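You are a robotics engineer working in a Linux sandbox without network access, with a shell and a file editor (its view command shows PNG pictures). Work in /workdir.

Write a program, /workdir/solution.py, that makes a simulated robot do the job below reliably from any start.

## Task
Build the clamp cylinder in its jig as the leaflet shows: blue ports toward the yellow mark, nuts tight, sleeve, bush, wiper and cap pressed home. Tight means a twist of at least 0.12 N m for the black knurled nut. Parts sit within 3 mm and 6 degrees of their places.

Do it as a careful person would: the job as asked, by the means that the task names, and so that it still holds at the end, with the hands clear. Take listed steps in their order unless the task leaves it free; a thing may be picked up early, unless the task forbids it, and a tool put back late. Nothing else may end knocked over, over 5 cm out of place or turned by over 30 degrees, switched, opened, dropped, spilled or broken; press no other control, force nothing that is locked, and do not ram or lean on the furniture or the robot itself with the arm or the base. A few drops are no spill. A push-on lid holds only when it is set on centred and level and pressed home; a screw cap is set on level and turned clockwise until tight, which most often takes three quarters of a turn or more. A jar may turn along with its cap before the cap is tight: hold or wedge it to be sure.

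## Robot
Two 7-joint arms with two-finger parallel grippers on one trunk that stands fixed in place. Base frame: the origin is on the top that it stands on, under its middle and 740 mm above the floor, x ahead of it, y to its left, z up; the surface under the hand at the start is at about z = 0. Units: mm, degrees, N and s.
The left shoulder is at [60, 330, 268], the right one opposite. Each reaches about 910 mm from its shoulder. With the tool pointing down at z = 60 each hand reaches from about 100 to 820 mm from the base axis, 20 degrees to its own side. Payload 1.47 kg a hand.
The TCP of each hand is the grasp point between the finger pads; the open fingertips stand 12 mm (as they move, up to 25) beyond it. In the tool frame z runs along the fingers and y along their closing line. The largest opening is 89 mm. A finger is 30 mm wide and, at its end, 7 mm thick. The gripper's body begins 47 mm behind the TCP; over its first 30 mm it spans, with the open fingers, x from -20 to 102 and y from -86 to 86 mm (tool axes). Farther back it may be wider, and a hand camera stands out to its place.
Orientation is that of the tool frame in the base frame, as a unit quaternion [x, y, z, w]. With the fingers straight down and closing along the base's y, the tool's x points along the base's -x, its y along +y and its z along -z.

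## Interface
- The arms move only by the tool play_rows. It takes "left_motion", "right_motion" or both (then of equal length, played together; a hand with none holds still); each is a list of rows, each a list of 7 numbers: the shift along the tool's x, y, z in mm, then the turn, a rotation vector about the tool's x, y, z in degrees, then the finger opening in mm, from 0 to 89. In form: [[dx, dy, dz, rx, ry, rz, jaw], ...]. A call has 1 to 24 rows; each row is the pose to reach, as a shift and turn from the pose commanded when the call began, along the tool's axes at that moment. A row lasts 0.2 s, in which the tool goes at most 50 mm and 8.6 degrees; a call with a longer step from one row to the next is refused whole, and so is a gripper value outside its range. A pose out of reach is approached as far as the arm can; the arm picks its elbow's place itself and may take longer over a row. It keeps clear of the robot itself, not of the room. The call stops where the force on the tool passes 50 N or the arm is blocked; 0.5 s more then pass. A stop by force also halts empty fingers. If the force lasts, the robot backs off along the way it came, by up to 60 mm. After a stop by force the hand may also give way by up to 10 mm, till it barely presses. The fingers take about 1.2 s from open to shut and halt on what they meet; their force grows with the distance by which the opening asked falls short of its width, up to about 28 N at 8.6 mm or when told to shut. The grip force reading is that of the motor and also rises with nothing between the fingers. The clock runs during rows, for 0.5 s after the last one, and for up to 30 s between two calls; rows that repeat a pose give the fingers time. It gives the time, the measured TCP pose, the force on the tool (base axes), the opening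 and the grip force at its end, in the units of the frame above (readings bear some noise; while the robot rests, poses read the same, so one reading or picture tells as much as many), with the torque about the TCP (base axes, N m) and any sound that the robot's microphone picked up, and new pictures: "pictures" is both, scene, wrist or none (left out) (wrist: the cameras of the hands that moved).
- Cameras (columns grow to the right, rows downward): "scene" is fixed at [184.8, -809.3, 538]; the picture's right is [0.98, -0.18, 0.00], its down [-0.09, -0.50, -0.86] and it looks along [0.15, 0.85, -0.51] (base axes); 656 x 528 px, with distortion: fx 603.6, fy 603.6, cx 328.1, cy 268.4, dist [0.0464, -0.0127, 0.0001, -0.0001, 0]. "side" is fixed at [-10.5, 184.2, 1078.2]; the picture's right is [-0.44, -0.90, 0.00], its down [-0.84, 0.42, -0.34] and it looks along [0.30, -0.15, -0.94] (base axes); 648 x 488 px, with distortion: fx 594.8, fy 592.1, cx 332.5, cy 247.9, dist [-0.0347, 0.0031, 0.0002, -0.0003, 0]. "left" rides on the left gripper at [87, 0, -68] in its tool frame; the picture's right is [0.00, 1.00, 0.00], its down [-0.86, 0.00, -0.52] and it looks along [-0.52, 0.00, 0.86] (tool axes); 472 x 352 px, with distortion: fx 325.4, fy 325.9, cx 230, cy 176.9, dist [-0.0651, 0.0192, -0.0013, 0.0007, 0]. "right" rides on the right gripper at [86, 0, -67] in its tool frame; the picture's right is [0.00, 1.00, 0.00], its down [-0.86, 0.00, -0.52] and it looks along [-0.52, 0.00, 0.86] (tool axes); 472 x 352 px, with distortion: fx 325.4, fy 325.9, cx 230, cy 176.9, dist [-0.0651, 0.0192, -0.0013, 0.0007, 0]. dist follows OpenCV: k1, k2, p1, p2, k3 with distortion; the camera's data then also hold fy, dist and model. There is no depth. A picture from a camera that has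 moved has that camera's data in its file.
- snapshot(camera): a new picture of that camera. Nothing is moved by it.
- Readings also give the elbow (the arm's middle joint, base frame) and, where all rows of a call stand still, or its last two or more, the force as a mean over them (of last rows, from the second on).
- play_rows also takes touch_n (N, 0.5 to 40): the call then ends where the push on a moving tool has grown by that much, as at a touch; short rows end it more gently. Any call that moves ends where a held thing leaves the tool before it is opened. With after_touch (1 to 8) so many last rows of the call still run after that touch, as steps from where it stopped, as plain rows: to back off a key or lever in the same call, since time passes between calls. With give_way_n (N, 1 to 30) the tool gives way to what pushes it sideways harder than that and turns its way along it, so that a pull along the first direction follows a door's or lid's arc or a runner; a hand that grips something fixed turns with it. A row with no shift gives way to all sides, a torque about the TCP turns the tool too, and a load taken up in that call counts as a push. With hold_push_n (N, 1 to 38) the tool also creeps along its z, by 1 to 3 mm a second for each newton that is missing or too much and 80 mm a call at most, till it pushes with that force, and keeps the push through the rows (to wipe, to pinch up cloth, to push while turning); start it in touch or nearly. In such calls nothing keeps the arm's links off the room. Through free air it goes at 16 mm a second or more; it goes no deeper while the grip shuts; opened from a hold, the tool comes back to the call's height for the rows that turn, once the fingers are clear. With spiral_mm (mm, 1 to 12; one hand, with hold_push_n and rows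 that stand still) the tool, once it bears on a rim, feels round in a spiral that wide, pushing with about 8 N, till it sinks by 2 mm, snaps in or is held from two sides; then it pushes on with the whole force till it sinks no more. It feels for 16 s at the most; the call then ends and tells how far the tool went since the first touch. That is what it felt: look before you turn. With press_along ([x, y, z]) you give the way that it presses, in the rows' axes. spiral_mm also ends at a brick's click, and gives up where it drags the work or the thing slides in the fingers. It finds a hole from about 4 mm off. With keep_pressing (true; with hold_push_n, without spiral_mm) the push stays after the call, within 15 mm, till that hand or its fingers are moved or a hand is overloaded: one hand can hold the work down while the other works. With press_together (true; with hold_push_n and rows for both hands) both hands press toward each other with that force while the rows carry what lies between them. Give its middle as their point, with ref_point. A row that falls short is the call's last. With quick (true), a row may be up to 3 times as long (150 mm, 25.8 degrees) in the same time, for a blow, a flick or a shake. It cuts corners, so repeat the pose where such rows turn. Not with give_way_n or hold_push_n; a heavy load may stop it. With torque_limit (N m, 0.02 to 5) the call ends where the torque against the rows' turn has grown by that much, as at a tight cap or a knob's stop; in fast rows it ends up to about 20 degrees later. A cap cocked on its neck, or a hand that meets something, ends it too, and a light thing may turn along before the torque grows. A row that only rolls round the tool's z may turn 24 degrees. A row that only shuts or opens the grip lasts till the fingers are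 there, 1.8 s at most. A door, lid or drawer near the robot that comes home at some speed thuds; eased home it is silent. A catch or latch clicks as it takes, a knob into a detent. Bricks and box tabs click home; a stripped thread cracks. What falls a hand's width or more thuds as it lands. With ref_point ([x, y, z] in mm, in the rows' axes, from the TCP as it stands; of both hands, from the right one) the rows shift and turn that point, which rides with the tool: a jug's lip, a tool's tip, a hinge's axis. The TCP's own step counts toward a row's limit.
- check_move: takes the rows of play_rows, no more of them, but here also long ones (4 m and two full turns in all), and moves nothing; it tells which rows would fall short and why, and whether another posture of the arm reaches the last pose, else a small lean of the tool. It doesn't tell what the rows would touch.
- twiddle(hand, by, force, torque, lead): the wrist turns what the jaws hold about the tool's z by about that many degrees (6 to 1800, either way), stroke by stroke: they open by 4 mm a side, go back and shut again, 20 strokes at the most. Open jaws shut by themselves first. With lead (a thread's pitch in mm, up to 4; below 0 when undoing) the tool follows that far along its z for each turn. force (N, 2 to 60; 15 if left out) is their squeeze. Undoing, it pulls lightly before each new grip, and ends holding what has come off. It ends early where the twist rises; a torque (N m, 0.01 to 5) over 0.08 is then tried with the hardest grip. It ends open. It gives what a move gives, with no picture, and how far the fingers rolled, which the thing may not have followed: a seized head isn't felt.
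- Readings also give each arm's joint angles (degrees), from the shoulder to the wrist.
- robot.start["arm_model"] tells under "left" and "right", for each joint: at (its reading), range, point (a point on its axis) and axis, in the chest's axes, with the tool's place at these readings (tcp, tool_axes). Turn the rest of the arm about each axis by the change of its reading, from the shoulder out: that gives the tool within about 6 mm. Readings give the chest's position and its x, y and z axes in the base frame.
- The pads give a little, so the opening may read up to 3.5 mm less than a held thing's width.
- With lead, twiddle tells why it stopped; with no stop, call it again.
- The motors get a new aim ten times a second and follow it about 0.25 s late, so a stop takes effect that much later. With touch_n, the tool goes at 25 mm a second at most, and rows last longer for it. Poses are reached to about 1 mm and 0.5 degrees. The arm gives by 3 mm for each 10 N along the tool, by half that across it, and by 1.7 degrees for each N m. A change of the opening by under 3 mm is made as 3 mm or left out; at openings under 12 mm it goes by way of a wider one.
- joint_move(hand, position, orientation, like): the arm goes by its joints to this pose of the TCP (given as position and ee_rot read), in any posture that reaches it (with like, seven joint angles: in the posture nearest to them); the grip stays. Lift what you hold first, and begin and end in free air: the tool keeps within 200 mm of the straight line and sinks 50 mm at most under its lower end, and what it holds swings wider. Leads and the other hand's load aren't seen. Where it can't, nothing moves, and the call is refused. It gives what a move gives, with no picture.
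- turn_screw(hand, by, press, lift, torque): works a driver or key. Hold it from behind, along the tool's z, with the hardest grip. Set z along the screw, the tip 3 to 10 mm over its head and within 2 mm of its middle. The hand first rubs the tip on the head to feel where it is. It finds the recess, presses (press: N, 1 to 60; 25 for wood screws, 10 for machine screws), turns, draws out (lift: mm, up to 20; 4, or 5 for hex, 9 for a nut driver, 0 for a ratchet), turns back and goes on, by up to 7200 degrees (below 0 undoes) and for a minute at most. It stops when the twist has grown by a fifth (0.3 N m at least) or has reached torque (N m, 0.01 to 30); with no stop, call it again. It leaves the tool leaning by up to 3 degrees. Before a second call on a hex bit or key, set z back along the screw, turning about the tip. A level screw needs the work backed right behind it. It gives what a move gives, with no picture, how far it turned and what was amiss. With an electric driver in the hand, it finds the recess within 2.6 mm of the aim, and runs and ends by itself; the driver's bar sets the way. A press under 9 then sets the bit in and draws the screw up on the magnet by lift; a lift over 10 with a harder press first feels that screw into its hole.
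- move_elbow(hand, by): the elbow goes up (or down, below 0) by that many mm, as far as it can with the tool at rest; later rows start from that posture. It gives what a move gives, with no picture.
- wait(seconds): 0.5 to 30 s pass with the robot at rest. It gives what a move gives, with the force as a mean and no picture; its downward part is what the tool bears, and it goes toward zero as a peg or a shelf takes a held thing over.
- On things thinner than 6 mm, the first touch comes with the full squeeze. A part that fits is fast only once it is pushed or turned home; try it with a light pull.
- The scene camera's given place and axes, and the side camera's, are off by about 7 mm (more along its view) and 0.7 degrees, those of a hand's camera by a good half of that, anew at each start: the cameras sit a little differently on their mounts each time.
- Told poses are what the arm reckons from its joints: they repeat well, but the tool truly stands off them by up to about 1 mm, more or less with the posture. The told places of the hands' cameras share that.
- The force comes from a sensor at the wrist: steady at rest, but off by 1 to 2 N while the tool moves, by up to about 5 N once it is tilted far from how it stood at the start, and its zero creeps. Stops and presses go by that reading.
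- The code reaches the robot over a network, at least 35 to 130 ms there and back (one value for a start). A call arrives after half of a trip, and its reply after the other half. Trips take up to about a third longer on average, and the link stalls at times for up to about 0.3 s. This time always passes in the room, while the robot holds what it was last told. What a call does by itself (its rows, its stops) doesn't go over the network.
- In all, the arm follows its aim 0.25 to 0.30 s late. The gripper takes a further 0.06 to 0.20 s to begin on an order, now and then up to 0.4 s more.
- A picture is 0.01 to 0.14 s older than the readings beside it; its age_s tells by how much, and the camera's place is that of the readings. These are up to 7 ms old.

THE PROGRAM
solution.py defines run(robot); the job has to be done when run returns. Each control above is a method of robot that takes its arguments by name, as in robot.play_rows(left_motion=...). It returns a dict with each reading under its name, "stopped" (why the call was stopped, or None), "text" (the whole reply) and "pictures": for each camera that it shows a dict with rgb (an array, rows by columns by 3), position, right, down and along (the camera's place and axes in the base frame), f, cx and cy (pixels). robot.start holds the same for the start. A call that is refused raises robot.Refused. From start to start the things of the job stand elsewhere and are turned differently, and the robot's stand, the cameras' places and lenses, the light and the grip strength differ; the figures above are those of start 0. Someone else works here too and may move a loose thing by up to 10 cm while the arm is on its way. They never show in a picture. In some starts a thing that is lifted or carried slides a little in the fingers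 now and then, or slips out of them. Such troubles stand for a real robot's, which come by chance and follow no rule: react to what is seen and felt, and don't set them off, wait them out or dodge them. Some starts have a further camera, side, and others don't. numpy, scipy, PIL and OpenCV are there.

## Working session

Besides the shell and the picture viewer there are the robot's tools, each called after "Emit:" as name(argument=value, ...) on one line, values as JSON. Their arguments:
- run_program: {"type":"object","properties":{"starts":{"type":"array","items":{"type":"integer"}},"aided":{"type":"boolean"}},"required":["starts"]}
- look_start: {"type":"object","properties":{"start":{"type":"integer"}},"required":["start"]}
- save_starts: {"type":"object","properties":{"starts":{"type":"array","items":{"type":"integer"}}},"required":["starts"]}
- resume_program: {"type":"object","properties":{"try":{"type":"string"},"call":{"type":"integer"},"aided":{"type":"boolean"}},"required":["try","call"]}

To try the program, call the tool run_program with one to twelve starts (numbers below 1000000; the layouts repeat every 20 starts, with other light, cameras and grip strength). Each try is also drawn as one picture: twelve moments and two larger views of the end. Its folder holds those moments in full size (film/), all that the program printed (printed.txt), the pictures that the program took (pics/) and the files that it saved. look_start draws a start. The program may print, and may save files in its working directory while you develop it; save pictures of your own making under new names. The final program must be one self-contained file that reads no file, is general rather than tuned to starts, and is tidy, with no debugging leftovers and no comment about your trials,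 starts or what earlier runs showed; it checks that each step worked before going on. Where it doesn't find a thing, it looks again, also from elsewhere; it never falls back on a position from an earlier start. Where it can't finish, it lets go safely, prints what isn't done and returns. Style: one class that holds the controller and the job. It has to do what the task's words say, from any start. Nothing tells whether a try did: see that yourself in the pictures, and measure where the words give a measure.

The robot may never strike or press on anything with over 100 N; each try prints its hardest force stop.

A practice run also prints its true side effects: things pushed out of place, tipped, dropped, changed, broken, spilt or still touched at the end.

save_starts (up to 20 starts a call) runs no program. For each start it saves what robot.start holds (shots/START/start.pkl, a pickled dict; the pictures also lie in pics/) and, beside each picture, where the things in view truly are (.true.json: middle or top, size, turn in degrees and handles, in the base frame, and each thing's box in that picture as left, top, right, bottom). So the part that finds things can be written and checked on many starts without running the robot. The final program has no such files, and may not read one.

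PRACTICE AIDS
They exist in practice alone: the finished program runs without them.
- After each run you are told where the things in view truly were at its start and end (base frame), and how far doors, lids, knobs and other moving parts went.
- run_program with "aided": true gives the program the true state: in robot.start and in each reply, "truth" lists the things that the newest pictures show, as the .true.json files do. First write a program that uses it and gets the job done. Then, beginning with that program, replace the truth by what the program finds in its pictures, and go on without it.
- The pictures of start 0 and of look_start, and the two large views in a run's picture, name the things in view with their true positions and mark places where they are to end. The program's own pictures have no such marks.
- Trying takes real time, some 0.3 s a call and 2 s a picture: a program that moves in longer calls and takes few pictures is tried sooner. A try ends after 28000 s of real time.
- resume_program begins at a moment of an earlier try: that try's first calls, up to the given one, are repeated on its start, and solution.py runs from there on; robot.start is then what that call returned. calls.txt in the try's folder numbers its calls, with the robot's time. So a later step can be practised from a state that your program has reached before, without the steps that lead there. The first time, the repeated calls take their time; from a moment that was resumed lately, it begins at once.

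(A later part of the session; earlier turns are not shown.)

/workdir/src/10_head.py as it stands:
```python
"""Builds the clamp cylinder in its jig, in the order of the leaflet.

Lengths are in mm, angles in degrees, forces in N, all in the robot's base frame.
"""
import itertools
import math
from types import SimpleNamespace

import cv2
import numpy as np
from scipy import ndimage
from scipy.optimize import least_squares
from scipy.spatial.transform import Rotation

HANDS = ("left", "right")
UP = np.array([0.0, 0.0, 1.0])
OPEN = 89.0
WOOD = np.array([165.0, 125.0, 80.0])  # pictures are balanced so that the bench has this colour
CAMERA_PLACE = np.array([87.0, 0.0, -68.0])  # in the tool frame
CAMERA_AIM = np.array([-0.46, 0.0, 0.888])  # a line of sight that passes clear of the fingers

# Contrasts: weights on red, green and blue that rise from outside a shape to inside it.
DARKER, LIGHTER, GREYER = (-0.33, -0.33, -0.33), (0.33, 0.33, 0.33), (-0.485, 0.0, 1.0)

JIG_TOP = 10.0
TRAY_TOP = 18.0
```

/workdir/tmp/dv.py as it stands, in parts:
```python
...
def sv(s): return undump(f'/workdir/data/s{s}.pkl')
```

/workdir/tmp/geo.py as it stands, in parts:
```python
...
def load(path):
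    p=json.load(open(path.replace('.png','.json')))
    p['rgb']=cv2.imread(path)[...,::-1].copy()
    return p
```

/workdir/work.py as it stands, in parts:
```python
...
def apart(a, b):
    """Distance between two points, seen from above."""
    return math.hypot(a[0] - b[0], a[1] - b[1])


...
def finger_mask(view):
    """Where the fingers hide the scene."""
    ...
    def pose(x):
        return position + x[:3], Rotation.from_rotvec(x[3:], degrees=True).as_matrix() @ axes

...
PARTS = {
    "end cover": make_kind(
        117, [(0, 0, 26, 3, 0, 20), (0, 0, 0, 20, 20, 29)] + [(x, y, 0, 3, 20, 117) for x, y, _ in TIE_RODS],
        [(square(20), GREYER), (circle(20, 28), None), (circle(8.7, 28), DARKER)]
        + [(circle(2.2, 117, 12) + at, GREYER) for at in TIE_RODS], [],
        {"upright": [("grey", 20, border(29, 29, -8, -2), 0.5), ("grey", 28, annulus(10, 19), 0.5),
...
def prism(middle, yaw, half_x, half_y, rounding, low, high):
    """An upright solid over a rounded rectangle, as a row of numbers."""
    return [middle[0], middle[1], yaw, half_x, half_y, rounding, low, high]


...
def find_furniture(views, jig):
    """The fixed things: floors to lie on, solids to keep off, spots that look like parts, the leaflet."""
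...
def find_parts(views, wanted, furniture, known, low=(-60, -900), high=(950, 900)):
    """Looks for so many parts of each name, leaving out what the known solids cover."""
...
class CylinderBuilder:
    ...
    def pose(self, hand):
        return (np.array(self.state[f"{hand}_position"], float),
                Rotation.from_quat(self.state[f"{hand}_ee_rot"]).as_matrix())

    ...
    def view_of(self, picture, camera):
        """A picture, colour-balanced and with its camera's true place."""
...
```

```bash
cd /workdir && cat src/70_job.py
```

```text
    # ------------------------------------------------------------ keeping track of the bench

    def arm_bases(self):
        return ([prism(self.arms[hand].point[0], 0, 0, 0, 68, 0, 60) for hand in HANDS]
                + [prism(self.arms[hand].point[0], 0, 0, 0, 60, 0, 200) for hand in HANDS]
                + [prism((20, 0), 0, 0, 0, 58, 0, 200)])

    def things(self, without=None):
        """The solids of everything that stands on the bench."""
        parts = [part for part in self.loose + self.built if part is not without]
        return self.furniture.floors + self.furniture.solids + [s for part in parts for s in solids_of(part)]

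    def obstacles(self, without=None):
        return self.things(without) + self.arm_bases()

    def missing(self):
        """How many parts of each name have not been located."""
        known = [part.name for part in self.loose + self.built + [self.held] if part]
        return {name: kind.count - known.count(name) for name, kind in PARTS.items()}

    def add_parts(self, views, *window):
        """Takes note of the missing parts that the views show; doubtful ones get a closer look."""
        known = self.arm_bases() + [solid for part in self.loose + self.built for solid in solids_of(part)]
        found = find_parts(views, self.missing(), self.furniture, known, *window)
        for part in found:
            part.either_end, part.oriented, part.failures = part.name in ("nut", "sleeve"), False, []
        self.loose += found
        for part in found:
            if part.quality < 0.95:
                view = self.look_at(part.position, 240, leans=(15, 0, 31))
                if view and not self.measure(part, [view]):
                    self.loose.remove(part)
                    self.furniture.spots.append(prism(part.position, 0, 0, 0, 4, *[part.position[2]] * 2))

    def take_stock(self):
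        self.views = self.survey()
        self.furniture = find_furniture(self.views, self.jig)
        plan = Plan(self.views, (100, -600), (700, 600), 5.0)
        self.bare = plan.points[ndimage.uniform_filter(plan.layer("wood", 0), 9) > 0.9]
        self.add_parts(self.views)
        self.search(self.jig.middle, lambda: not any(self.missing().values()))

    def search(self, near, satisfied):
        """Looks for missing parts from more and more places, round a point first."""
        spots = [self.on_jig(x, y) for x in (-250, -60, 130, 320) for y in range(-600, 601, 200)]
        spots = [at_height(near, 0)] * 2 + sorted(spots, key=lambda spot: apart(spot, near))
        views = []
        for k, spot in enumerate(spot for spot in spots if spot[0] > 0):
            if satisfied():
                return
            side = np.arange(0, 180, 15) + 180 * (k % 2)
            view = (self.look_at(spot, 330, leans=(15, 31, 0, -15), yaws=side)
                    or self.look_at(spot, 440, leans=(0, 15, 31, -15, 50)))
            if view:
                views.append(view)
                self.add_parts(views[-4:], spot[:2] - 260, spot[:2] + 260)

    def measure(self, part, views):
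        """Refines a loose part's pose from close views; tells whether it is there."""
        views = copies(views)
        hide_solids(views, self.furniture.spots[:6], 1.0)
        found = refit(views, part, self.furniture.floors)
        if found.match < 0.33 or found.seen < 12:
            return False
        part.position, part.axes = found.position, found.axes
        return True

    def orient(self, part):
        """Finds a cover's port, or the cap's open end, and turns the part's axes accordingly."""
        kind = PARTS[part.name]
        if part.oriented or not (kind.period or part.name == "cap"):
            return
        views = list(self.views)
        turns = ([turn_z(90 * quarter) for quarter in range(4)] if kind.period
                 else [np.eye(3), np.diag([1.0, -1, -1])])
        for attempt in range(2 * len(turns) + 1):
            verdicts = [shows_mark(views, part, part.axes @ turn) for turn in turns]
            if True in verdicts or (verdicts.count(None) == 1 and len(turns) == 2):
                part.axes = part.axes @ turns[verdicts.index(True in verdicts or None)]
                part.oriented = True
                return
            unseen = [turn for turn, verdict in zip(turns, verdicts) if verdict is None] or turns
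            middle, normal = marked_face(part, part.axes @ unseen[attempt % len(unseen)])
            view = self.look_at(middle, 230, leans=(0, -15, 15, -30), yaws=bearing(-normal) + np.arange(-45, 46, 15))
            if view and not self.measure(part, [view]):
                self.loose.remove(part)
                return
            views += [view] if view else []
        raise Unfinished(f"it could not be seen which way round the {part.name} lies")

    # ------------------------------------------------------------ planning

    def seat(self, step, corner=(0, 0, 0)):
        """The step's part as it is to sit; a cover's x runs through its port."""
        position = self.on_jig(*corner) + UP * (step.foot + PARTS[step.name].height / 2)
        return Record(name=step.name, position=position, axes=turn_z(self.jig.yaw + 180), corner=np.array(corner))

    def ways_to_seat(self, held, step, without=None):
        """The ways to let go of the held part over its place in the cylinder."""
        corners = [(0, 0, 0)]
        if step.name == "nut":
            taken = [tuple(part.corner) for part in self.built]
            corners = [corner for corner in map(tuple, TIE_RODS) if corner not in taken]
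        releases = []
        for seat in (self.seat(step, corner) for corner in corners):
            if PARTS[step.name].period:
                frames = [seat.axes @ held.axes.T]
            else:
                frames = [frame for end in ((1, -1) if held.either_end else (1,))
                          for frame in frames_for(held, end, self.jig.yaw + np.arange(0, 360, 15))]
            for release in list_releases(held, frames, seat.position, self.obstacles(without), step.drops):
                release.seat = seat
                releases.append(release)
        return releases

    def ways_aside(self, held, upside_down, upright, near, without=None):
        """The ways to set the held part down on a free piece of the bench; never upside down if it can lie."""
        kind, solids = PARTS[held.name], self.obstacles(without)[1:]
        room = np.minimum(distances(self.bare, solids).min(1), np.linalg.norm(self.bare - self.jig.middle, axis=1) - 90)
        room = room - max(kind.radius, 0 if upright else kind.height / 2)
        shoulders = np.array([self.arms[hand].point[0] for hand in HANDS])
        spans = np.linalg.norm(self.bare[:, None] - shoulders, axis=2)
        costs = (np.maximum(75 - room, 0) / 20 + np.linalg.norm(self.bare - near, axis=1) / 400
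                 + np.maximum(spans.max(1) - 620, 0) / 150 + np.maximum(300 - spans.min(1), 0) / 50)
        costs[room < 15] = np.inf
        releases = []
        for _ in range(4):
            spot, cost = self.bare[costs.argmin()], costs.min()
            costs[np.linalg.norm(self.bare - spot, axis=1) < 70] = np.inf
            for end, extra in ((0, 0), (-1, 6)) if upside_down else ((int(upright), 0),):
                middle = spot + UP * (kind.height / 2 if end else kind.radius)
                for release in list_releases(held, frames_for(held, end, range(0, 360, 30)), middle,
                                             self.obstacles(without), (0, 2, 5)):
                    release.cost += cost + extra
                    releases.append(release)
        return releases

    def in_reach(self, hand, stations, without=None):
        """The stations that the hand reaches, each with its posture and whole cost, the best first."""
        if not stations:
            return []
        costs, postures = reach_costs(self.arms[hand], stations, self.things(without))
        options = [Record(**{**vars(station), "hand": hand, "posture": posture, "cost": station.cost + cost})
                   for station, cost, posture in zip(stations, costs, postures) if np.isfinite(station.cost + cost)]
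        return sorted(options, key=lambda option: option.cost)

    def choose_grasp(self, part, onward, spare=False):
        """The best grasp of a part from which `onward(held)` has a way to go on; None if there is none."""
        distinct = {}
        for grasp in list_grasps(part, self.furniture.floors, self.obstacles(part), spare):
            distinct.setdefault((grasp.yaw, grasp.lean, grasp.aside), grasp)
        grasps = [grasp for hand in HANDS for grasp in self.in_reach(hand, list(distinct.values()), part)]
        for grasp in grasps:
            grasp.cost += sum(2 * (hand == grasp.hand) + 3 * (abs(wrap(yaw - grasp.yaw, 180)) < 20 and lean == grasp.lean)
                              for hand, yaw, lean in part.failures)
        best, least, onward_costs = None, np.inf, {}
        round_and_upright = abs(part.axes[2, 2]) > 0.8 and not PARTS[part.name].period
        for grasp in sorted(grasps, key=lambda grasp: grasp.cost):
            if grasp.cost > least - 0.3:
                break
            key = (grasp.hand, grasp.lean, grasp.aside, 0 if round_and_upright else grasp.yaw)
            if key not in onward_costs:
                held = held_as(part, grasp.position, grasp.axes, grasp.closed)
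                onward_costs[key] = min([r.cost for r in self.in_reach(grasp.hand, onward(held), part)] + [np.inf])
            if grasp.cost + onward_costs[key] < least:
                best, least = grasp, grasp.cost + onward_costs[key]
        return best

    # ------------------------------------------------------------ picking and setting down

    def pick(self, part, grasp):
        """Takes a part, measuring it again on the way down; tells whether the hand holds it."""
        hand, views = grasp.hand, []
        top = max(solid[7] for solid in solids_of(part))
        near = max(40, top + 20 - grip_point(part)[2] + grasp.depth)
        part.failures.append((hand, grasp.yaw, grasp.lean))
        if not self.come_down(hand, grasp.position + UP * (near + 55), grasp.axes, grasp.posture):
            return False
        self.jaw[hand] = grasp.opening
        for height in (near + 55, near):
            position, axes = grasp_pose(part, grasp)
            if not self.move(hand, position + UP * height, axes, step=20):
                return False
            views.append(self.look(hand))
            before = Record(**vars(part))
            if not self.measure(part, views):
                self.loose.remove(part)
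                self.search(part.position, lambda: not self.missing()[part.name])
                return False
            lengthwise = 0 if abs(part.axes[2, 2]) > 0.8 else 2
            turned_by = wrap(bearing(part.axes[:, lengthwise]) - bearing(before.axes[:, lengthwise]))
            grasp.yaw += turned_by
            if apart(part.position, before.position) > 6 or abs(turned_by) > 20:
                part.failures.pop()
                return False
        position, axes = grasp_pose(part, grasp)
        self.move(hand, position + UP * 25, axes, step=10)
        self.feel(hand, position, 5.0)
        if np.linalg.norm(self.pose(hand)[0] - position) > 2.5:
            return False
        self.grip(hand, GRIPS[part.name][3] + grasp.width - GRIPS[part.name][1])
        self.move(hand)
        if not self.jaw[hand] + 1.5 * (part.name != "gasket") - 1 < self.opening(hand) < grasp.width + 2.5:
            self.grip(hand, grasp.opening)
            return False
        self.held = held_as(part, *self.pose(hand), self.opening(hand))
        self.held.position[1] = 0
        self.held.hand, self.held.oriented, self.held.came_from = hand, part.oriented, part.position
        self.loose.remove(part)
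        self.shift(hand, UP * 15, step=8)
        return True

    def still_held(self):
        """Tells whether the fingers still have the part; if not, it is looked for."""
        held = self.held
        if self.opening(held.hand) > held.width - 2:
            return True
        return self.give_up_held()

    def give_up_held(self):
        held, self.held = self.held, None
        self.search(self.pose(held.hand)[0], lambda: not self.missing()[held.name])
        return False

    def let_go(self, opening):
        """Opens the hand; gives the part at the place where it was let go."""
        held, self.held = self.held, None
        position, axes = self.pose(held.hand)
        self.grip(held.hand, opening)
        self.move(held.hand)
        return Record(name=held.name, position=position + axes @ held.position, axes=axes @ held.axes,
                      either_end=held.either_end, oriented=held.oriented, failures=[])

    def put_aside(self, upside_down, upright):
        """Sets the held part down on the bench."""
        held, hand = self.held, self.held.hand
        for release in self.in_reach(hand, self.ways_aside(held, upside_down, upright, held.came_from))[:6]:
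            arrived = self.come_down(hand, release.position + UP * 20, release.axes, release.posture)
            if not self.still_held():
                return
            if arrived:
                self.feel(hand, release.position - UP * 1.5, 3.0)
                part = self.let_go(release.opening)
                part.position[2] -= release.drop
                self.loose.append(part)
                self.shift(hand, UP * 20, step=10)
                return
        raise Unfinished(f"no free place was found for the {held.name}")

    def move_aside(self, part):
        """Moves a loose part to a free place; tells whether there was a way to try it."""
        lie = part.axes[2, 2] < -0.8, part.axes[2, 2] > 0.8
        grasp = self.choose_grasp(part, lambda held: self.ways_aside(held, *lie, part.position, part), spare=True)
        if grasp and self.pick(part, grasp):
            self.put_aside(*lie)
        return grasp is not None

    def clear_jig(self):
        """Takes away the parts that lie on the jig, where the cylinder would cover or shield them."""
        for _ in range(16):
            in_the_way = [part for part in self.loose
                          if distances(self.jig.middle, solids_of(part)).min() < 62]
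            if not in_the_way:
                return
            if not any(map(self.move_aside, sorted(in_the_way, key=lambda p: (len(p.failures), -p.position[2])))):
                break
        if any(distances(self.jig.middle, solids_of(part)).min() < 43 for part in self.loose):
            raise Unfinished("the jig could not be cleared")

    def fetch(self, step):
        """Gets the step's part into a hand so that it can be put in; tells whether that is done."""
        if not any(part.name == step.name for part in self.loose):
            self.search(self.jig.middle, lambda: any(part.name == step.name for part in self.loose))
        parts = sorted((part for part in self.loose if part.name == step.name),
                       key=lambda part: (len(part.failures), part.either_end, apart(part.position, self.jig.middle)))
        if not parts:
            raise Unfinished(f"the {step.name} was not found")
        for part in parts:
            self.orient(part)
            if part not in self.loose:
                return False
            grasp = self.choose_grasp(part, lambda held: self.ways_to_seat(held, step, part))
            if grasp:
                return self.pick(part, grasp)
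        neighbours = sorted((other for other in self.loose if 0 < apart(other.position, parts[0].position) < 130),
                            key=lambda other: apart(other.position, parts[0].position))
        if not any(map(self.move_aside, parts + neighbours)):
            raise Unfinished(f"no way was found to take hold of the {step.name}")
        return False

    # ------------------------------------------------------------ putting parts in

    def lower(self, hand, goal, slack):
        """Lowers the held part, feeling round for the way where it is held up; gives how far above the goal it ends."""
        across = self.aim[hand][1][:, 1]
        ahead = np.cross(across, UP)
        centre, lowest, tries = np.array(goal), np.inf, 0
        target = centre
        while tries < len(FEELS):
            rest = self.force(hand)
            self.feel(hand, target)
            left = self.pose(hand)[0][2] - goal[2]
            if left < slack or self.opening(hand) < self.held.width - 2:
                break
            if left < lowest - 3:
                centre, lowest, tries = target, left, 0
            push = at_height(self.force(hand) - rest, 0)
            if np.linalg.norm(push) > 2 and tries < 4:
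                target = target + 0.7 * unit(push)
            else:
                target = centre + FEELS[tries][0] * ahead + FEELS[tries][1] * across
            tries += 1
            self.shift(hand, UP * 3)
            self.move(hand, at_height(target, self.aim[hand][0][2]))
        return left

    def insert(self, step):
        """Puts the held part into its place; tells whether it sits there."""
        held, hand = self.held, self.held.hand
        height = PARTS[step.name].height
        for release in self.in_reach(hand, self.ways_to_seat(held, step))[:6]:
            seat = release.seat
            hover = seat.position + UP * (step.entry + 22 - step.foot)
            arrived = self.come_down(hand, hover - release.axes @ held.position, release.axes, release.posture)
            if not self.still_held():
                return False
            if arrived:
                break
        else:
            up = (self.aim[hand][1] @ held.axes)[2, 2]
            self.put_aside(up < -0.8, up > 0.8)
            return False
        if (release.axes @ held.axes)[2, 2] < 0:
            held.axes = held.axes @ np.diag([1.0, -1, -1])
        view = self.look(hand)
        if not self.measure_held(view):
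            return self.give_up_held()
        target = self.measure_seat(view, seat)
        axes = squared(release.axes, held, target)
        home = target.position - axes @ held.position
        self.move(hand, home + UP * (step.entry + 5 - step.foot), axes, step=10)
        left = self.lower(hand, home + UP * (release.drop - 2 * (release.drop == 0)), step.slack)
        if not self.still_held():
            return False
        if left >= step.slack or (step.name == "nut" and left < 2.3):
            self.feel(hand, at_height(self.aim[hand][0], home[2] + step.entry + 5 - step.foot), 15.0, 6.0)
            if left < step.slack:
                held.axes, held.either_end = held.axes @ np.diag([1.0, -1, -1]), False
            if self.still_held():
                self.rise(hand)
                self.put_aside(False, step.name != "nut")
            return False
        self.let_go(release.opening)
        self.shift(hand, UP * 12, step=6)
        self.built.append(seat)
        self.rise(hand)
        self.look(hand)
        return True

    def measure_held(self, view):
        return True

    def measure_seat(self, view, seat):
        return Record(position=seat.position + self.jig_by[view.camera] - self.jig.middle, axes=seat.axes)

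    # ------------------------------------------------------------ pressing and screwing

    def station(self, poses):
        """Brings whichever hand suits best over one of the (position, axes, opening) poses; gives that one."""
        options = []
        for hand in HANDS:
            offset = self.jig_by[hand] - self.jig.middle
            stations = [Record(position=position + offset, axes=axes, opening=opening, cost=0.5 * (hand in self.parked))
                        for position, axes, opening in poses]
            for station in stations:
                gap = clearance(GRIPPER_BODY, station.position[None], station.axes[None], self.obstacles())
                station.cost += crowding(gap)[0]
            options += self.in_reach(hand, stations)
        for option in sorted(options, key=lambda option: option.cost)[:6]:
            lift = max(30, 195 - option.position[2])
            if self.come_down(option.hand, option.position + UP * lift, option.axes, option.posture):
                self.grip(option.hand, option.opening)
                return option
        raise Unfinished("the cylinder could not be reached")

    def push_down(self, hand, force):
        """Presses straight down for a moment, giving way to the sides."""
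        axes = self.aim[hand][1]
        self.call("play_rows", **{f"{hand}_motion": [[0, 0, 0, 0, 0, 0, self.jaw[hand]]] * 8}, hold_push_n=force,
                  press_along=(axes.T @ -UP).tolist(), give_way_n=1)

    def press_home(self, step, snaps_before):
        """Presses a part down with the fingertips until it snaps in."""
        top = self.on_jig(0, 0, step.foot + PARTS[step.name].height + 1.2)
        if step.name == "sleeve":
            frames = [tool_axes(self.jig.yaw + turn, -35) for turn in range(45, 360, 90)]
            poses = [(top - axes @ [14, 0, finger_reach(13.5) - 1], axes, 13.5) for axes in frames]
        else:
            opening = 0 if step.name == "cap" else 14
            poses = [(top + UP * finger_reach(opening), tool_axes(self.jig.yaw + turn), opening)
                     for turn in range(0, 360, 90)]
        for _ in range(3):
            if self.snaps > snaps_before:
                return
            station = self.station(poses)
            hand = station.hand
            self.look(hand)
            self.feel(hand, station.position + UP * 6, 3.0)
            self.feel(hand, station.position - UP * 4, 3.0, 1.5)
            for force in (10, 18, 26, 34):
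                if self.snaps == snaps_before:
                    self.push_down(hand, force)
            self.shift(hand, UP * 30, step=6)
            self.aim[hand] = self.pose(hand)
        if self.snaps == snaps_before:
            raise Unfinished(f"the {step.name} did not snap home")

    def over_nut(self, nut, height):
        """Brings open fingers down round a nut whose middle is at that height; gives the hand."""
        tangent = bearing(nut.position - self.jig.middle)
        position = at_height(nut.position, height + 21)
        station = self.station([(position, tool_axes(tangent + turn), 22) for turn in (0, 180)])
        self.look(station.hand)
        if not self.feel(station.hand, station.position):
            raise Unfinished("the fingers did not get round a nut")
        return station.hand

    def roll(self, hand, angle, **options):
        """Rolls the tool clockwise, following the thread."""
        position, axes = self.aim[hand]
        shares = np.arange(1, math.ceil(abs(angle) / 23.9) + 1) / math.ceil(abs(angle) / 23.9)
        return self.play(hand, [(position, axes @ turn_z(angle * share)) for share in shares], **options)

    def run_down(self, nut):
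        """Spins a nut down until it nearly bears on the cover."""
        hand = self.over_nut(nut, NUT_CAUGHT)
        self.roll(hand, -60)
        stroke = ([[0, 0, 0, 0, 0, 0, 13]] + [[0, 0, k / 15, 0, 0, 24 * k, 13] for k in (1, 2, 3, 4, 5, 5)]
                  + [[0, 0, 1 / 3, 0, 0, 24 * k, 21] for k in (5, 4, 3, 2, 1, 0)])
        for _ in range(17):
            if self.call("play_rows", **{f"{hand}_motion": stroke}, torque_limit=0.08)["stopped"]:
                break
        self.aim[hand] = self.pose(hand)
        self.grip(hand, 22)
        self.shift(hand, UP * 25, step=10)

    def tighten(self, nut):
        """Turns a nut until the twist is well over what is asked; gives how far it still went."""
        hand, rolled = self.over_nut(nut, nut.position[2] + 0.5), 0
        for _ in range(5):
            reply = self.call("twiddle", hand=hand, by=540, force=15, torque=0.2, lead=1)
            rolled += reply.get("fingers rolled", 0)
            if "torque asked for" in str(reply["stopped"]):
                break
        else:
            raise Unfinished("a nut did not get tight")
        self.aim[hand] = self.pose(hand)
        self.grip(hand, 22)
        self.shift(hand, UP * 25, step=10)
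        return rolled

    def tighten_all(self):
        """Tightens the nuts crosswise, and goes round again as long as one of them gives."""
        nuts = [part for corner in TIE_RODS for part in self.built if np.array_equal(part.corner, corner)]
        for _ in range(3):
            if max([self.tighten(nut) for nut in nuts]) < 40:
                return

    # ------------------------------------------------------------ the job

    def install(self, step):
        for _ in range(14):
            snaps = self.snaps
            if self.fetch(step) and self.insert(step):
                break
        else:
            raise Unfinished(f"the {step.name} could not be put in")
        if step.pressed:
            self.press_home(step, snaps)
        if step.name == "nut":
            self.run_down(self.built[-1])
            if [part.name for part in self.built].count("nut") == 4:
                self.tighten_all()

    def build(self):
        self.take_stock()
        self.clear_jig()
        for step in STEPS:
            self.install(step)
        for hand in HANDS:
            self.park(hand)
```

```bash
cd /workdir && cat devaid.py build.py tmp/dv.py tmp/t9.py; ls tmp data runs | head -150
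```

```text
import pickle, time, sys
def dump(name,obj):
    def slim(v):
        if isinstance(v,Record) and hasattr(v,'image'):
            v=Record(**vars(v)); v.scale=max(1,v.image.max()/255); v.image=cv2.imencode('.png',(v.image/v.scale).round().astype(np.uint8))[1]; del v.blocked
        elif isinstance(v,(list,tuple)): v=[slim(x) for x in v]
        elif isinstance(v,dict): v={k:slim(x) for k,x in v.items()}
        return v
    pickle.dump(slim(obj),open(name+'.pkl','wb'))
def show(b,h,tag=''):
    l=b.state; p,R=b.pose(h)
    print(tag,'t',l['time'],p,'e',(p-b.aim[h][0]).round(1),'F',l[h+'_force'],'T',l[h+'_ft_torque'],'w',l[h+'_grip_width'],'g',l[h+'_grasp_force'],(l['stopped'] or '')[:60], l.get('sound',''))
def undump(path):
    def fat(v):
        if isinstance(v,Record) and hasattr(v,'image'):
            v.image=v.image.astype(np.float32) if v.image.ndim==3 else cv2.imdecode(v.image,1).astype(np.float32)*np.float32(v.scale)
            if not hasattr(v,'blocked'): v.blocked=finger_mask(v)
        elif isinstance(v,(list,tuple)): v=[fat(x) for x in v]
        elif isinstance(v,dict): v={k:fat(x) for k,x in v.items()}
        return v
    return fat(pickle.load(open(path,'rb')))
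np.set_printoptions(precision=1,suppress=True,linewidth=200)
def checkpoint(b,name):
    d={k:v for k,v in vars(b).items() if k not in('robot',) and not callable(v)}
    d['state']={k:v for k,v in d['state'].items() if k!='pictures'}
    dump('cp_'+name,d); print('CP',name,b.state['time'])
def restore(robot,path,cls=None):
    cls=cls or CylinderBuilder
    b=cls.__new__(cls); vars(b).update(undump(path)); b.robot=robot; b.state.update(robot.start); return b
class Aid:
    """truth helper"""
    def __init__(s,b): s.b=b; s.known={}; s.take(b.robot.start.get('truth',[]))
    def take(s,l):
        d={}
        for t in l: d.setdefault(t['name'],[]).append(t)
        s.known.update(d)
    def refresh(s,cam='side'): s.take(s.b.robot.snapshot(camera=cam).get('truth',[]))
    def __call__(s,word,k=0):
        n=[n for n in s.known if word in n][0]; return s.known[n][k]
    def say(s,*words,cam='side'):
        s.refresh(cam)
        for w in words:
            for n in s.known:
                if w in n:
                    for t in s.known[n]: print('  T',n,t['centre'],'yaw',t['yaw'],'tilt',t['tilt'],t['foot_top_z'])
def best(b,hand,*stations):
    """stations: lists of (pos,axes) of equal length; returns index and postures"""
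    cost=0; ang=[]
    for st in stations:
        a,c,_=inverse_kinematics(b.arms[hand],np.array([p for p,_ in st],float),np.array([r for _,r in st])); cost=cost+c; ang.append(a)
    k=int(np.argmin(cost)); return k,[a[k] for a in ang],cost[k]
def goto(b,hand,p,R,like=None):
    a,c,_=inverse_kinematics(b.arms[hand],np.array([p],float),R[None],None if like is None else [like])
    ok=b.swing(hand,np.array(p,float),R,a[0])
    if not ok:
        try: b.robot.joint_move(hand=hand,position=list(map(float,p)),orientation=Rotation.from_matrix(R).as_quat().tolist(),like=a[0].tolist())
        except b.robot.Refused as e: print('REFUSED',str(e)[:300],np.round(b.state[hand+'_joint angles']),a[0].round())
        m=(np.array(b.state[hand+'_joint angles'])+a[0])/2; _,_,mp,mR=forward_kinematics(b.arms[hand],m[None])
        print('via',mp[0],b.joint_move(hand,at_height(mp[0],max(mp[0][2],260)),mR[0],m))
        ok=b.swing(hand,np.array(p,float),R,a[0])
    if not ok: raise RuntimeError('GOTO FAILED')
    return ok
class Dev(CylinderBuilder):
    log=[]
    def call(s,control,**k):
        r=super().call(control,**k)
        if 'heard' in r['text']: print('   HEARD',r['time'],[l for l in r['text'].split('\n') if 'heard' in l],r.get('heard'))
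        return r
    def look(s,camera,tag=''):
        r=s.robot.snapshot(camera=camera); v=s.view_of(r['pictures'][camera],camera)
        v.truth=r.get('truth'); v.tag=tag; v.time=r.get('time'); s.log.append(v); return v
def extra(b):
    return [l for l in b.state['text'].split('\n') if not l.startswith(('left_','right_','time:','chest','left joints','right joints','truth'))]
import sys,glob
src=''.join(open(f).read() for f in sorted(glob.glob('/workdir/src/*.py')))
open('/workdir/work.py','w').write(src)
if len(sys.argv)>1: src+='\n\n'+open('/workdir/devaid.py').read()+'\n\n'+open(sys.argv[1]).read()
open('/workdir/solution.py','w').write(src)
compile(src,'solution.py','exec')
print(len(src.splitlines()),'lines')
import sys,glob; sys.path.insert(0,'/workdir')
import work
from work import *
exec(open('/workdir/devaid.py').read())
np.set_printoptions(precision=2,suppress=True,linewidth=200)
def rect(v,o,ex,ey,half,sc=4,grid=10,gain=1.0):
    hx,hy=(half,half) if np.isscalar(half) else half
    A,B=np.meshgrid(np.arange(-hx,hx,1/sc),np.arange(hy,-hy,-1/sc))
    P=np.array(o,float)+A[...,None]*np.array(ex,float)+B[...,None]*np.array(ey,float)
    uv=project(v,P).astype(np.float32)
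    im=np.clip(cv2.remap(v.image,uv[...,0],uv[...,1],cv2.INTER_CUBIC)*gain,0,255).astype(np.uint8)
    if grid:
        ov=im.copy()
        gx=range(-int(hx//grid)*grid,int(hx)+1,grid); gy=range(-int(hy//grid)*grid,int(hy)+1,grid)
        for g in gx: x=int(round((g+hx)*sc)); cv2.line(ov,(x,0),(x,im.shape[0]),(0,255,255),1)
        for g in gy: y=int(round((hy-g)*sc)); cv2.line(ov,(0,y),(im.shape[1],y),(0,255,255),1)
        im=cv2.addWeighted(im,0.75,ov,0.25,0)
        for g in gx: cv2.putText(im,str(g),(int((g+hx)*sc)-8,10),0,0.35,(255,255,0),1)
        for g in gy: cv2.putText(im,str(g),(0,int((hy-g)*sc)+4),0,0.35,(255,255,0),1)
    return im
def save(ims,cols,out='/workdir/tmp/a.png'):
    ims=[np.clip(i,0,255).astype(np.uint8) for i in ims]
    H=max(i.shape[0] for i in ims);W=max(i.shape[1] for i in ims)
    ims=[cv2.copyMakeBorder(i,0,H-i.shape[0],0,W-i.shape[1],0) for i in ims]
    while len(ims)%cols: ims.append(np.zeros_like(ims[0]))
    cv2.imwrite(out,np.vstack([np.hstack(ims[i:i+cols]) for i in range(0,len(ims),cols)])[...,::-1])
def last(name,k=-1): return undump(sorted(glob.glob(f'/workdir/runs/*/{name}.pkl'))[k])
def draw(v,bodies,sc=3,crop=None,col=(0,255,0),gamma=0.8):
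    im=(255*(np.clip(v.image,0,255)/255)**gamma).astype(np.uint8); im=cv2.resize(im,None,fx=sc,fy=sc,interpolation=cv2.INTER_CUBIC)
    allp=[]
    for c,_ in bodies:
        f,s,sh,n=outline(v,c,2.5); p=project(v,c[f]+sh[:,None]*(c[s]-c[f])); allp.append(p)
        for q in (p+0.5)*sc-0.5: cv2.circle(im,(int(round(q[0])),int(round(q[1]))),0 if sc<3 else 1,col,-1)
    if crop is not None:
        p=np.vstack(allp); lo=np.maximum(p.min(0)-crop,0)*sc; hi=np.maximum(p.max(0)+crop,1)*sc
        im=im[int(lo[1]):int(hi[1]),int(lo[0]):int(hi[0])]
    return im[::-1,::-1] if v.camera in HANDS else im
def sv(s): return undump(f'/workdir/data/s{s}.pkl')
from dv import *
import time,sys
NAME={'end cover':'end cover','piston rod':'piston rod','black gasket':'gasket','blue piston seal':'blue seal','white guide ring':'white ring','dark piston plate':'piston plate','cylinder barrel':'barrel','rod cover':'rod cover','brass cushion sleeve':'sleeve','bronze rod bush':'bush','green wiper ring':'wiper','red thread cap':'cap','black knurled nut':'nut'}
BASES=[prism((60,y),0,0,0,68,0,330) for y in(-330,330)]+[prism((20,0),0,0,0,58,0,300)]
def run(s):
    d=sv(s); t0=time.time()
    F=find_furniture(d['views'],d['jig']); t1=time.time()
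    parts=find_parts(d['views'],{n:k.count for n,k in PARTS.items()},F,BASES)
    out=f'{s} t {t1-t0:.0f}+{time.time()-t1:.0f} fl{len(F.floors)} lf{len(F.leaflets)}'
    for n,k in PARTS.items():
        T=[t for t in d['things'] if NAME[t['name']]==n]; c=work.LOG[n]; got=c[:k.count]
        errs=[min([np.linalg.norm(p.position-t['centre']) for p in got]+[999]) for t in T]
        tl=[min(got,key=lambda p:np.linalg.norm(p.position-t['centre'])).tilt for t in T] if got else []
        bad=any((a>45)!=(45<t['tilt']<135) for a,t in zip(tl,T))
        lo=min(got,key=lambda p:p.match) if got else None; nx=c[k.count] if len(c)>k.count else None
        f=lambda p:'-' if p is None else f'{p.match*100:.0f}/{p.score*100:.0f}'
        out+=f' |{n[:2]+n[-1]} {max(errs+[0]):.1f}{"T!" if bad else ""} {f(lo)} {f(nx)}'
    pickle.dump((F,parts),open(f'/workdir/data/inv{s}.pkl','wb'))
    return out
if __name__=='__main__':
    from multiprocessing import Pool
    cv2.setNumThreads(1)
    with Pool(2) as P:
        for o in P.imap(run,[int(a) for a in sys.argv[1:]] or range(20,40)): print(o,flush=True)
data:
inv20.pkl
inv21.pkl
inv22.pkl
inv23.pkl
inv24.pkl
inv25.pkl
inv26.pkl
inv27.pkl
inv28.pkl
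inv29.pkl
inv30.pkl
inv31.pkl
inv32.pkl
inv33.pkl
inv34.pkl
inv35.pkl
inv36.pkl
inv37.pkl
inv38.pkl
inv39.pkl
s20.pkl
s21.pkl
s22.pkl
s23.pkl
s24.pkl
s25.pkl
s26.pkl
s27.pkl
s28.pkl
s29.pkl
s30.pkl
s31.pkl
s32.pkl
s33.pkl
s34.pkl
s35.pkl
s36.pkl
s37.pkl
s38.pkl
s39.pkl

runs:
002_start0
003_start0
004_start0
005_start0
006_start0
008_start0
008_start18
008_start3
009_start10
010_start10
011_start10
012_start10
013_start10
014_start10
015_start10
016_start10
017_start10
018_start10
019_start10
020_start10
021_start10
022_start10
023_start10
024_start10
025_start10
026_start10
027_start10
028_start10
029_start10
030_start10
031_start10
032_start10
033_start10
034_start10
035_start10
036_start10
037_start10
038_start20
038_start21
038_start22
038_start23
038_start24
038_start25
038_start26
038_start27
038_start28
038_start29
039_start30
039_start31
039_start32
039_start33
039_start34
039_start35
039_start36
039_start37
039_start38
039_start39

tmp:
a.png
a.py
b.png
beside.py
cal.py
cal0.pkl
cal2.py
carry.py
crop.py
dv.py
e1.py
e2.py
exp.py
fcal.py
geo.py
last.sh
lying.py
m0.png
m1.png
m2.png
m3.png
m4.png
m5.png
m6.png
m7.png
m8.png
m9.png
mont.py
recal.py
rect.py
rep.py
t1.py
t10.py
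t11.py
t12.py
t13.py
t2.py
t3.py
t4.py
t5.py
t6.py
t7.py
t8.py
t9.py
tab.py
top0.png
top1.png
vis.py
```

```bash
cd /workdir && grep -n "Record" src/10_head.py src/20_geometry.py | head; cat -A src/10_head.py | tail -8; python3 build.py; python3 -c "import work; print(work.Record)"; ls start0/pics; ls runs/039_start30 runs/039_start30/film | head -40
```

```text
$
# Contrasts: weights on red, green and blue that rise from outside a shape to inside it.$
DARKER, LIGHTER, GREYER = (-0.33, -0.33, -0.33), (0.33, 0.33, 0.33), (-0.485, 0.0, 1.0)$
$
JIG_TOP = 10.0$
TRAY_TOP = 18.0$
$
$
1809 lines
000_left.json
000_left.png
000_right.json
000_right.png
000_scene.json
000_scene.png
000_side.json
000_side.png
runs/039_start30:
calls.txt
film
film.png
pics
printed.txt
solution.py
survey.pkl

runs/039_start30/film:
00_0s.png
01_6s.png
02_12s.png
03_17s.png
04_24s.png
05_31s.png
06_46s.png
07_52s.png
08_57s.png
09_64s.png
10_69s.png
11_71s.pngTraceback (most recent call last):
  File "<string>", line 1, in <module>
    import work; print(work.Record)
    ^^^^^^^^^^^
  File "/workdir/work.py", line 526, in <module>
    "end cover": make_kind(
                 ~~~~~~~~~^
        117, [(0, 0, 26, 3, 0, 20), (0, 0, 0, 20, 20, 29)] + [(x, y, 0, 3, 20, 117) for x, y, _ in TIE_RODS],
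        ^^^^^^^^^^^^^^^^^^^^^^^^^^^^^^^^^^^^^^^^^^^^^^^^^^^^^^^^^^^^^^^^^^^^^^^^^^^^^^^^^^^^^^^^^^^^^^^^^^^^^
    ...<2 lines>...
        {"upright": [("grey", 20, border(29, 29, -8, -2), 0.5), ("grey", 28, annulus(10, 19), 0.5),
        ^^^^^^^^^^^^^^^^^^^^^^^^^^^^^^^^^^^^^^^^^^^^^^^^^^^^^^^^^^^^^^^^^^^^^^^^^^^^^^^^^^^^^^^^^^^
                     ("grey", 20, border(29, 29, 4, 10), -0.8), ("shadow", 27, at_tie_rods, -0.5)]}, period=90),
                     ^^^^^^^^^^^^^^^^^^^^^^^^^^^^^^^^^^^^^^^^^^^^^^^^^^^^^^^^^^^^^^^^^^^^^^^^^^^^^^^^^^^^^^^^^^
  File "/workdir/work.py", line 502, in make_kind
    return Record(height=height, radius=max(half + rounding for _, _, half, rounding, _, _ in solids),
           ^^^^^^
NameError: name 'Record' is not defined
```

View /workdir/start0/pics/000_scene.png

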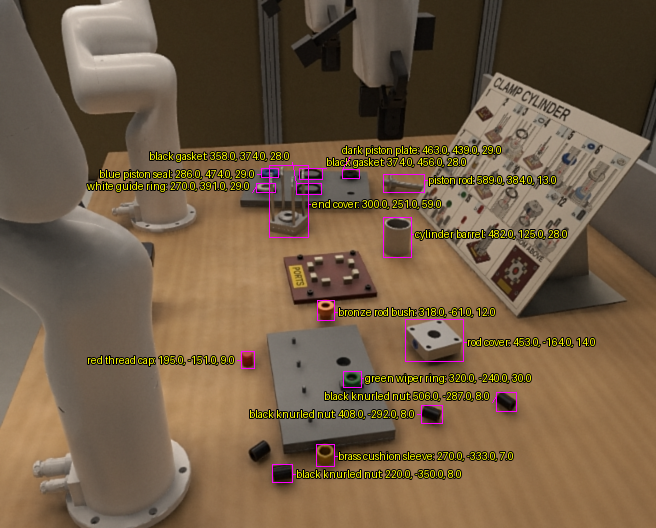

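```bash
cd /workdir && cat >> src/10_head.py <<'EOF'
class Record(SimpleNamespace):
    """Named values, compared by identity."""

    __eq__, __ne__, __hash__ = object.__eq__, object.__ne__, object.__hash__


EOF
head -12 runs/039_start30/calls.txt; tail -3 runs/039_start30/calls.txt; head -5 runs/037_start10/calls.txt
cat > devaid.py <<'EOF'
import pickle, time, sys, traceback, os
np.set_printoptions(precision=1,suppress=True,linewidth=200)
class _P(pickle.Pickler):
    def reducer_override(self,o):
        if isinstance(o,SimpleNamespace):
            d=dict(vars(o))
            if 'image' in d:
                d['scale']=max(1,d['image'].max()/255); d['image']=cv2.imencode('.png',(d['image']/d['scale']).round().astype(np.uint8),[cv2.IMWRITE_PNG_COMPRESSION,1])[1]; d.pop('blocked',None)
            return (SimpleNamespace,(),d)
        return NotImplemented
def dump(name,obj):
    with open(name+'.pkl','wb') as f: _P(f).dump(obj)
def undump(path):
    made=[]
    def mk():
        made.append(Record()); return made[-1]
    class U(pickle.Unpickler):
        def find_class(self,m,n): return mk if n=='SimpleNamespace' else super().find_class(m,n)
    o=U(open(path,'rb')).load()
    for v in made:
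        if hasattr(v,'image'):
            v.image=v.image.astype(np.float32) if v.image.ndim==3 else cv2.imdecode(v.image,1).astype(np.float32)*np.float32(v.scale)
            if not hasattr(v,'blocked'): v.blocked=finger_mask(v)
    return o
def L(*a):
    with open('log.txt','a') as f: print(*a,file=f)
def show(b,h,tag=''):
    l=b.state; p,R=b.pose(h)
    L('   ',tag,'t',l['time'],p,'e',(p-b.aim[h][0]).round(1),'F',l[h+'_force'],'T',l[h+'_ft_torque'],'w',l[h+'_grip_width'],(l['stopped'] or '')[:60])
class Counter:
    """counts robot calls"""
    def __init__(s,r,n=0): s._r=r; s.n=n; s.start=r.start; s.Refused=r.Refused
    def __getattr__(s,k):
        f=getattr(s._r,k)
        def g(**a):
            s.n+=1
            try: return f(**a)
            except s.Refused as e:
                L('      REFUSED',k,str(e)[:110]); raise
        return g
TNAME={'end cover':'end cover','piston rod':'piston rod','black gasket':'gasket','blue piston seal':'blue seal','white guide ring':'white ring','dark piston plate':'piston plate','cylinder barrel':'barrel','rod cover':'rod cover','brass cushion sleeve':'sleeve','bronze rod bush':'bush','green wiper ring':'wiper','red thread cap':'cap','black knurled nut':'nut'}
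def brief(a):
    if isinstance(a,SimpleNamespace):
        if hasattr(a,'image'): return f'view{getattr(a,"k","")}'
        if hasattr(a,'lean'): return f'grasp({getattr(a,"hand","")} yaw{a.yaw:.0f} lean{a.lean} aside{a.aside} d{a.depth:.1f} o{a.opening} c{a.cost:.1f})'
        if hasattr(a,'name') and hasattr(a,'position'): return f'{a.name}@{a.position} z{a.axes[:,2].round(2).tolist()}'
        if hasattr(a,'name'): return a.name
        return '{'+' '.join(f'{k}={brief(v)}' for k,v in vars(a).items() if k not in('axes','posture','seat'))+'}'
    if callable(a): return 'fn'
    if isinstance(a,(list,tuple)): return '['+','.join(map(brief,a[:4]))+']'
    if isinstance(a,(float,np.floating)): return f'{a:.2f}'
    if isinstance(a,np.ndarray) and a.size>7: return 'arr'
    return str(a)
QUIET={'call','pose','force','opening','play','move','shift','grip','posture','carried','high_over','rise','view_of','look','on_jig','arm_bases','things','obstacles','missing','seat','ways_to_seat','ways_aside','in_reach','arm_model','joint_move','swing','still_held','build','roll'}
class Dev(CylinderBuilder):
    stack=[]; nview=0; keep=True; cpu=0
    def call(s,control,**k):
        r=super().call(control,**k)
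        if r.get('heard'): L('      HEARD',r['time'],r.get('heard'))
        if r.get('stopped') and 'touch' not in r['stopped'] : L('      STOPPED',r['time'],control,r['stopped'][:100])
        return r
    def look(s,camera):
        r=s.robot.snapshot(camera=camera); v=s.view_of(r['pictures'][camera],camera)
        v.truth=r.get('truth'); v.tag='/'.join(s.stack); v.time=s.state['time']; v.k=Dev.nview; Dev.nview+=1
        v.step=len(s.built)
        if s.keep and 'survey' not in s.stack:
            os.makedirs('v',exist_ok=True)
            dump(f'v/{v.k:03d}',dict(view=v,held=s.held,loose=s.loose,built=s.built,jig=s.jig,jig_by=s.jig_by,floors=s.furniture.floors))
            T=''
            if v.truth and s.jig:
                T=' '.join(f"{TNAME.get(t['name'],t['name'])[:7]}{(np.array(t['centre'])-s.jig.middle).round(1).tolist()}t{t['tilt']:.0f}" for t in v.truth if apart(t['centre'],s.jig.middle)<45 and (t['centre'][2]>100 or s.built and TNAME.get(t['name'])==s.built[-1].name))
            L('  '*len(s.stack)+f'look {v.k} {camera}',T)
        return v
    def cp(s,name):
        d={k:v for k,v in vars(s).items() if k not in('robot','views')}
        d['state']={k:v for k,v in d['state'].items() if k!='pictures'}
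        dump(f'cp_{s.robot.n}',d); L('CP',name,'call',s.robot.n,'t',s.state['time'])
        if not os.path.exists('views.pkl'): dump('views',s.views)
    def install(s,step):
        s.cp(step.name); return super().install(step)
def _wrap(name):
    f=getattr(Dev,name)
    def g(s,*a,**k):
        quiet='survey' in s.stack or name in('come_down','park','feel','measure')
        ind='  '*len(s.stack)
        if not quiet: L(f'{ind}{name}({", ".join(map(brief,a))}) t{s.state["time"]:.0f}')
        s.stack.append(name); c=time.process_time()
        try: r=f(s,*a,**k)
        finally: s.stack.pop()
        if name=='feel': show(s,a[0],ind+f'feel->{r} to {a[1]}')
        elif name=='measure': L(ind+'measure',r,brief(a[0]))
        elif name=='come_down' and not r: L(ind+'come_down FAILED',a[0],a[1])
        elif not quiet and (r is not None): L(f'{ind}{name} -> {brief(r)} cpu{time.process_time()-c:.1f}')
        return r
    setattr(Dev,name,g)
for _n,_f in list(vars(CylinderBuilder).items()):
    if callable(_f) and not _n.startswith('_') and _n not in QUIET: _wrap(_n)
def restore(robot,folder,call,cls=None):
    cls=cls or Dev
    b=cls.__new__(cls); vars(b).update(undump(f'/workdir/runs/{folder}/cp_{call}.pkl')); b.views=undump(f'/workdir/runs/{folder}/views.pkl')
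    b.robot=Counter(robot,call); b.state.update(robot.start); return b
def guarded(b,f):
    try: f(); print('DONE t',b.state['time'])
    except Exception as e:
        L(traceback.format_exc()); print('FAIL t',b.state['time'],len(b.built),repr(e)[:200],traceback.format_exc().splitlines()[-3:-1] if not isinstance(e,Unfinished) else '')
EOF
cat > tmp/full.py <<'EOF'
def run(robot):
    b=Dev(Counter(robot))
    guarded(b,b.build)
EOF
python3 build.py tmp/full.py && cat > tmp/t9.py <<'EOF'
from dv import *
import time,sys
NAME=TNAME
BASES=[prism((60,y),0,0,0,68,0,330) for y in(-330,330)]+[prism((20,0),0,0,0,58,0,300)]
def run(s):
    d=sv(s); t0=time.time()
    F=find_furniture(d['views'],d['jig']); t1=time.time()
    parts=find_parts(d['views'],{n:k.count for n,k in PARTS.items()},F,BASES)
    out=f'{s} t {t1-t0:.0f}+{time.time()-t1:.0f} n{len(parts)}'
    for n,k in PARTS.items():
        T=[t for t in d['things'] if NAME[t['name']]==n]; got=[p for p in parts if p.name==n]
        errs=[min([np.linalg.norm(p.position-t['centre']) for p in got]+[999]) for t in T]
        tl=[min(got,key=lambda p:np.linalg.norm(p.position-t['centre'])).tilt for t in T] if got else []
        bad=any((a>45)!=(45<t['tilt']<135) for a,t in zip(tl,T))
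        lo=min([p.quality for p in got]+[9])
        if max(errs+[0])>2.5 or bad or lo<0.95: out+=f' |{n} {max(errs+[0]):.1f}{"T!" if bad else ""} q{lo:.2f}'
    dump(f'/workdir/data/inv{s}',(F,parts))
    return out
if __name__=='__main__':
    from multiprocessing import Pool
    cv2.setNumThreads(1)
    with Pool(2) as P:
        for o in P.imap(run,[int(a) for a in sys.argv[1:]] or range(20,40)): print(o,flush=True)
EOF
cd tmp && timeout 550 python3 t9.py
```

```text
1 2.5 s joint_move
2 4.0 s joint_move
3 4.2 s snapshot
4 6.5 s joint_move
5 6.6 s snapshot
6 8.8 s joint_move
7 9.0 s snapshot
8 10.4 s joint_move
9 10.5 s snapshot
10 11.9 s joint_move
11 12.1 s snapshot
12 13.6 s joint_move
62 69.2 s snapshot
63 70.4 s joint_move
64 70.5 s snapshot
1 2.6 s joint_move
2 4.2 s joint_move
3 4.3 s snapshot
4 6.1 s joint_move
5 6.1 s snapshot
1927 lines
20 t 1+6 n17
21 t 1+6 n17
22 t 1+6 n17
23 t 1+6 n17
24 t 1+6 n17 |blue seal 2.8 q1.43
25 t 1+6 n17 |blue seal 2.7 q1.39 |piston rod 2.8 q1.31 |sleeve 2.6 q1.18
26 t 1+6 n17
27 t 1+6 n17
28 t 1+6 n17 |blue seal 3.0 q1.39 |piston rod 2.7 q1.25
29 t 1+6 n16 |sleeve 999.0 q9.00
30 t 1+6 n17 |end cover 2.6 q1.08 |nut 2.8 q1.27
31 t 1+6 n17 |barrel 2.8 q1.42 |blue seal 2.5 q1.43
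32 t 1+6 n17 |blue seal 3.7 q1.38 |white ring 2.8 q1.32
33 t 1+6 n17
34 t 1+6 n17 |piston rod 2.8 q1.22 |nut 1.4 q0.93
35 t 1+6 n17 |end cover 3.0 q1.06 |piston plate 4.8 q1.26
36 t 1+6 n17 |barrel 2.5 q1.21
37 t 1+6 n17 |end cover 5.0 q1.00 |blue seal 2.6 q1.38 |white ring 3.2 q1.35 |bush 2.5 q1.21 |cap 3.8 q1.19 |sleeve 2.8 q1.13 |nut 4.5 q0.98
38 t 1+6 n17 |blue seal 3.9 q1.39
39 t 1+6 n17 |end cover 2.7 q1.10 |blue seal 4.1 q1.39 |piston rod 3.6 q1.35
```

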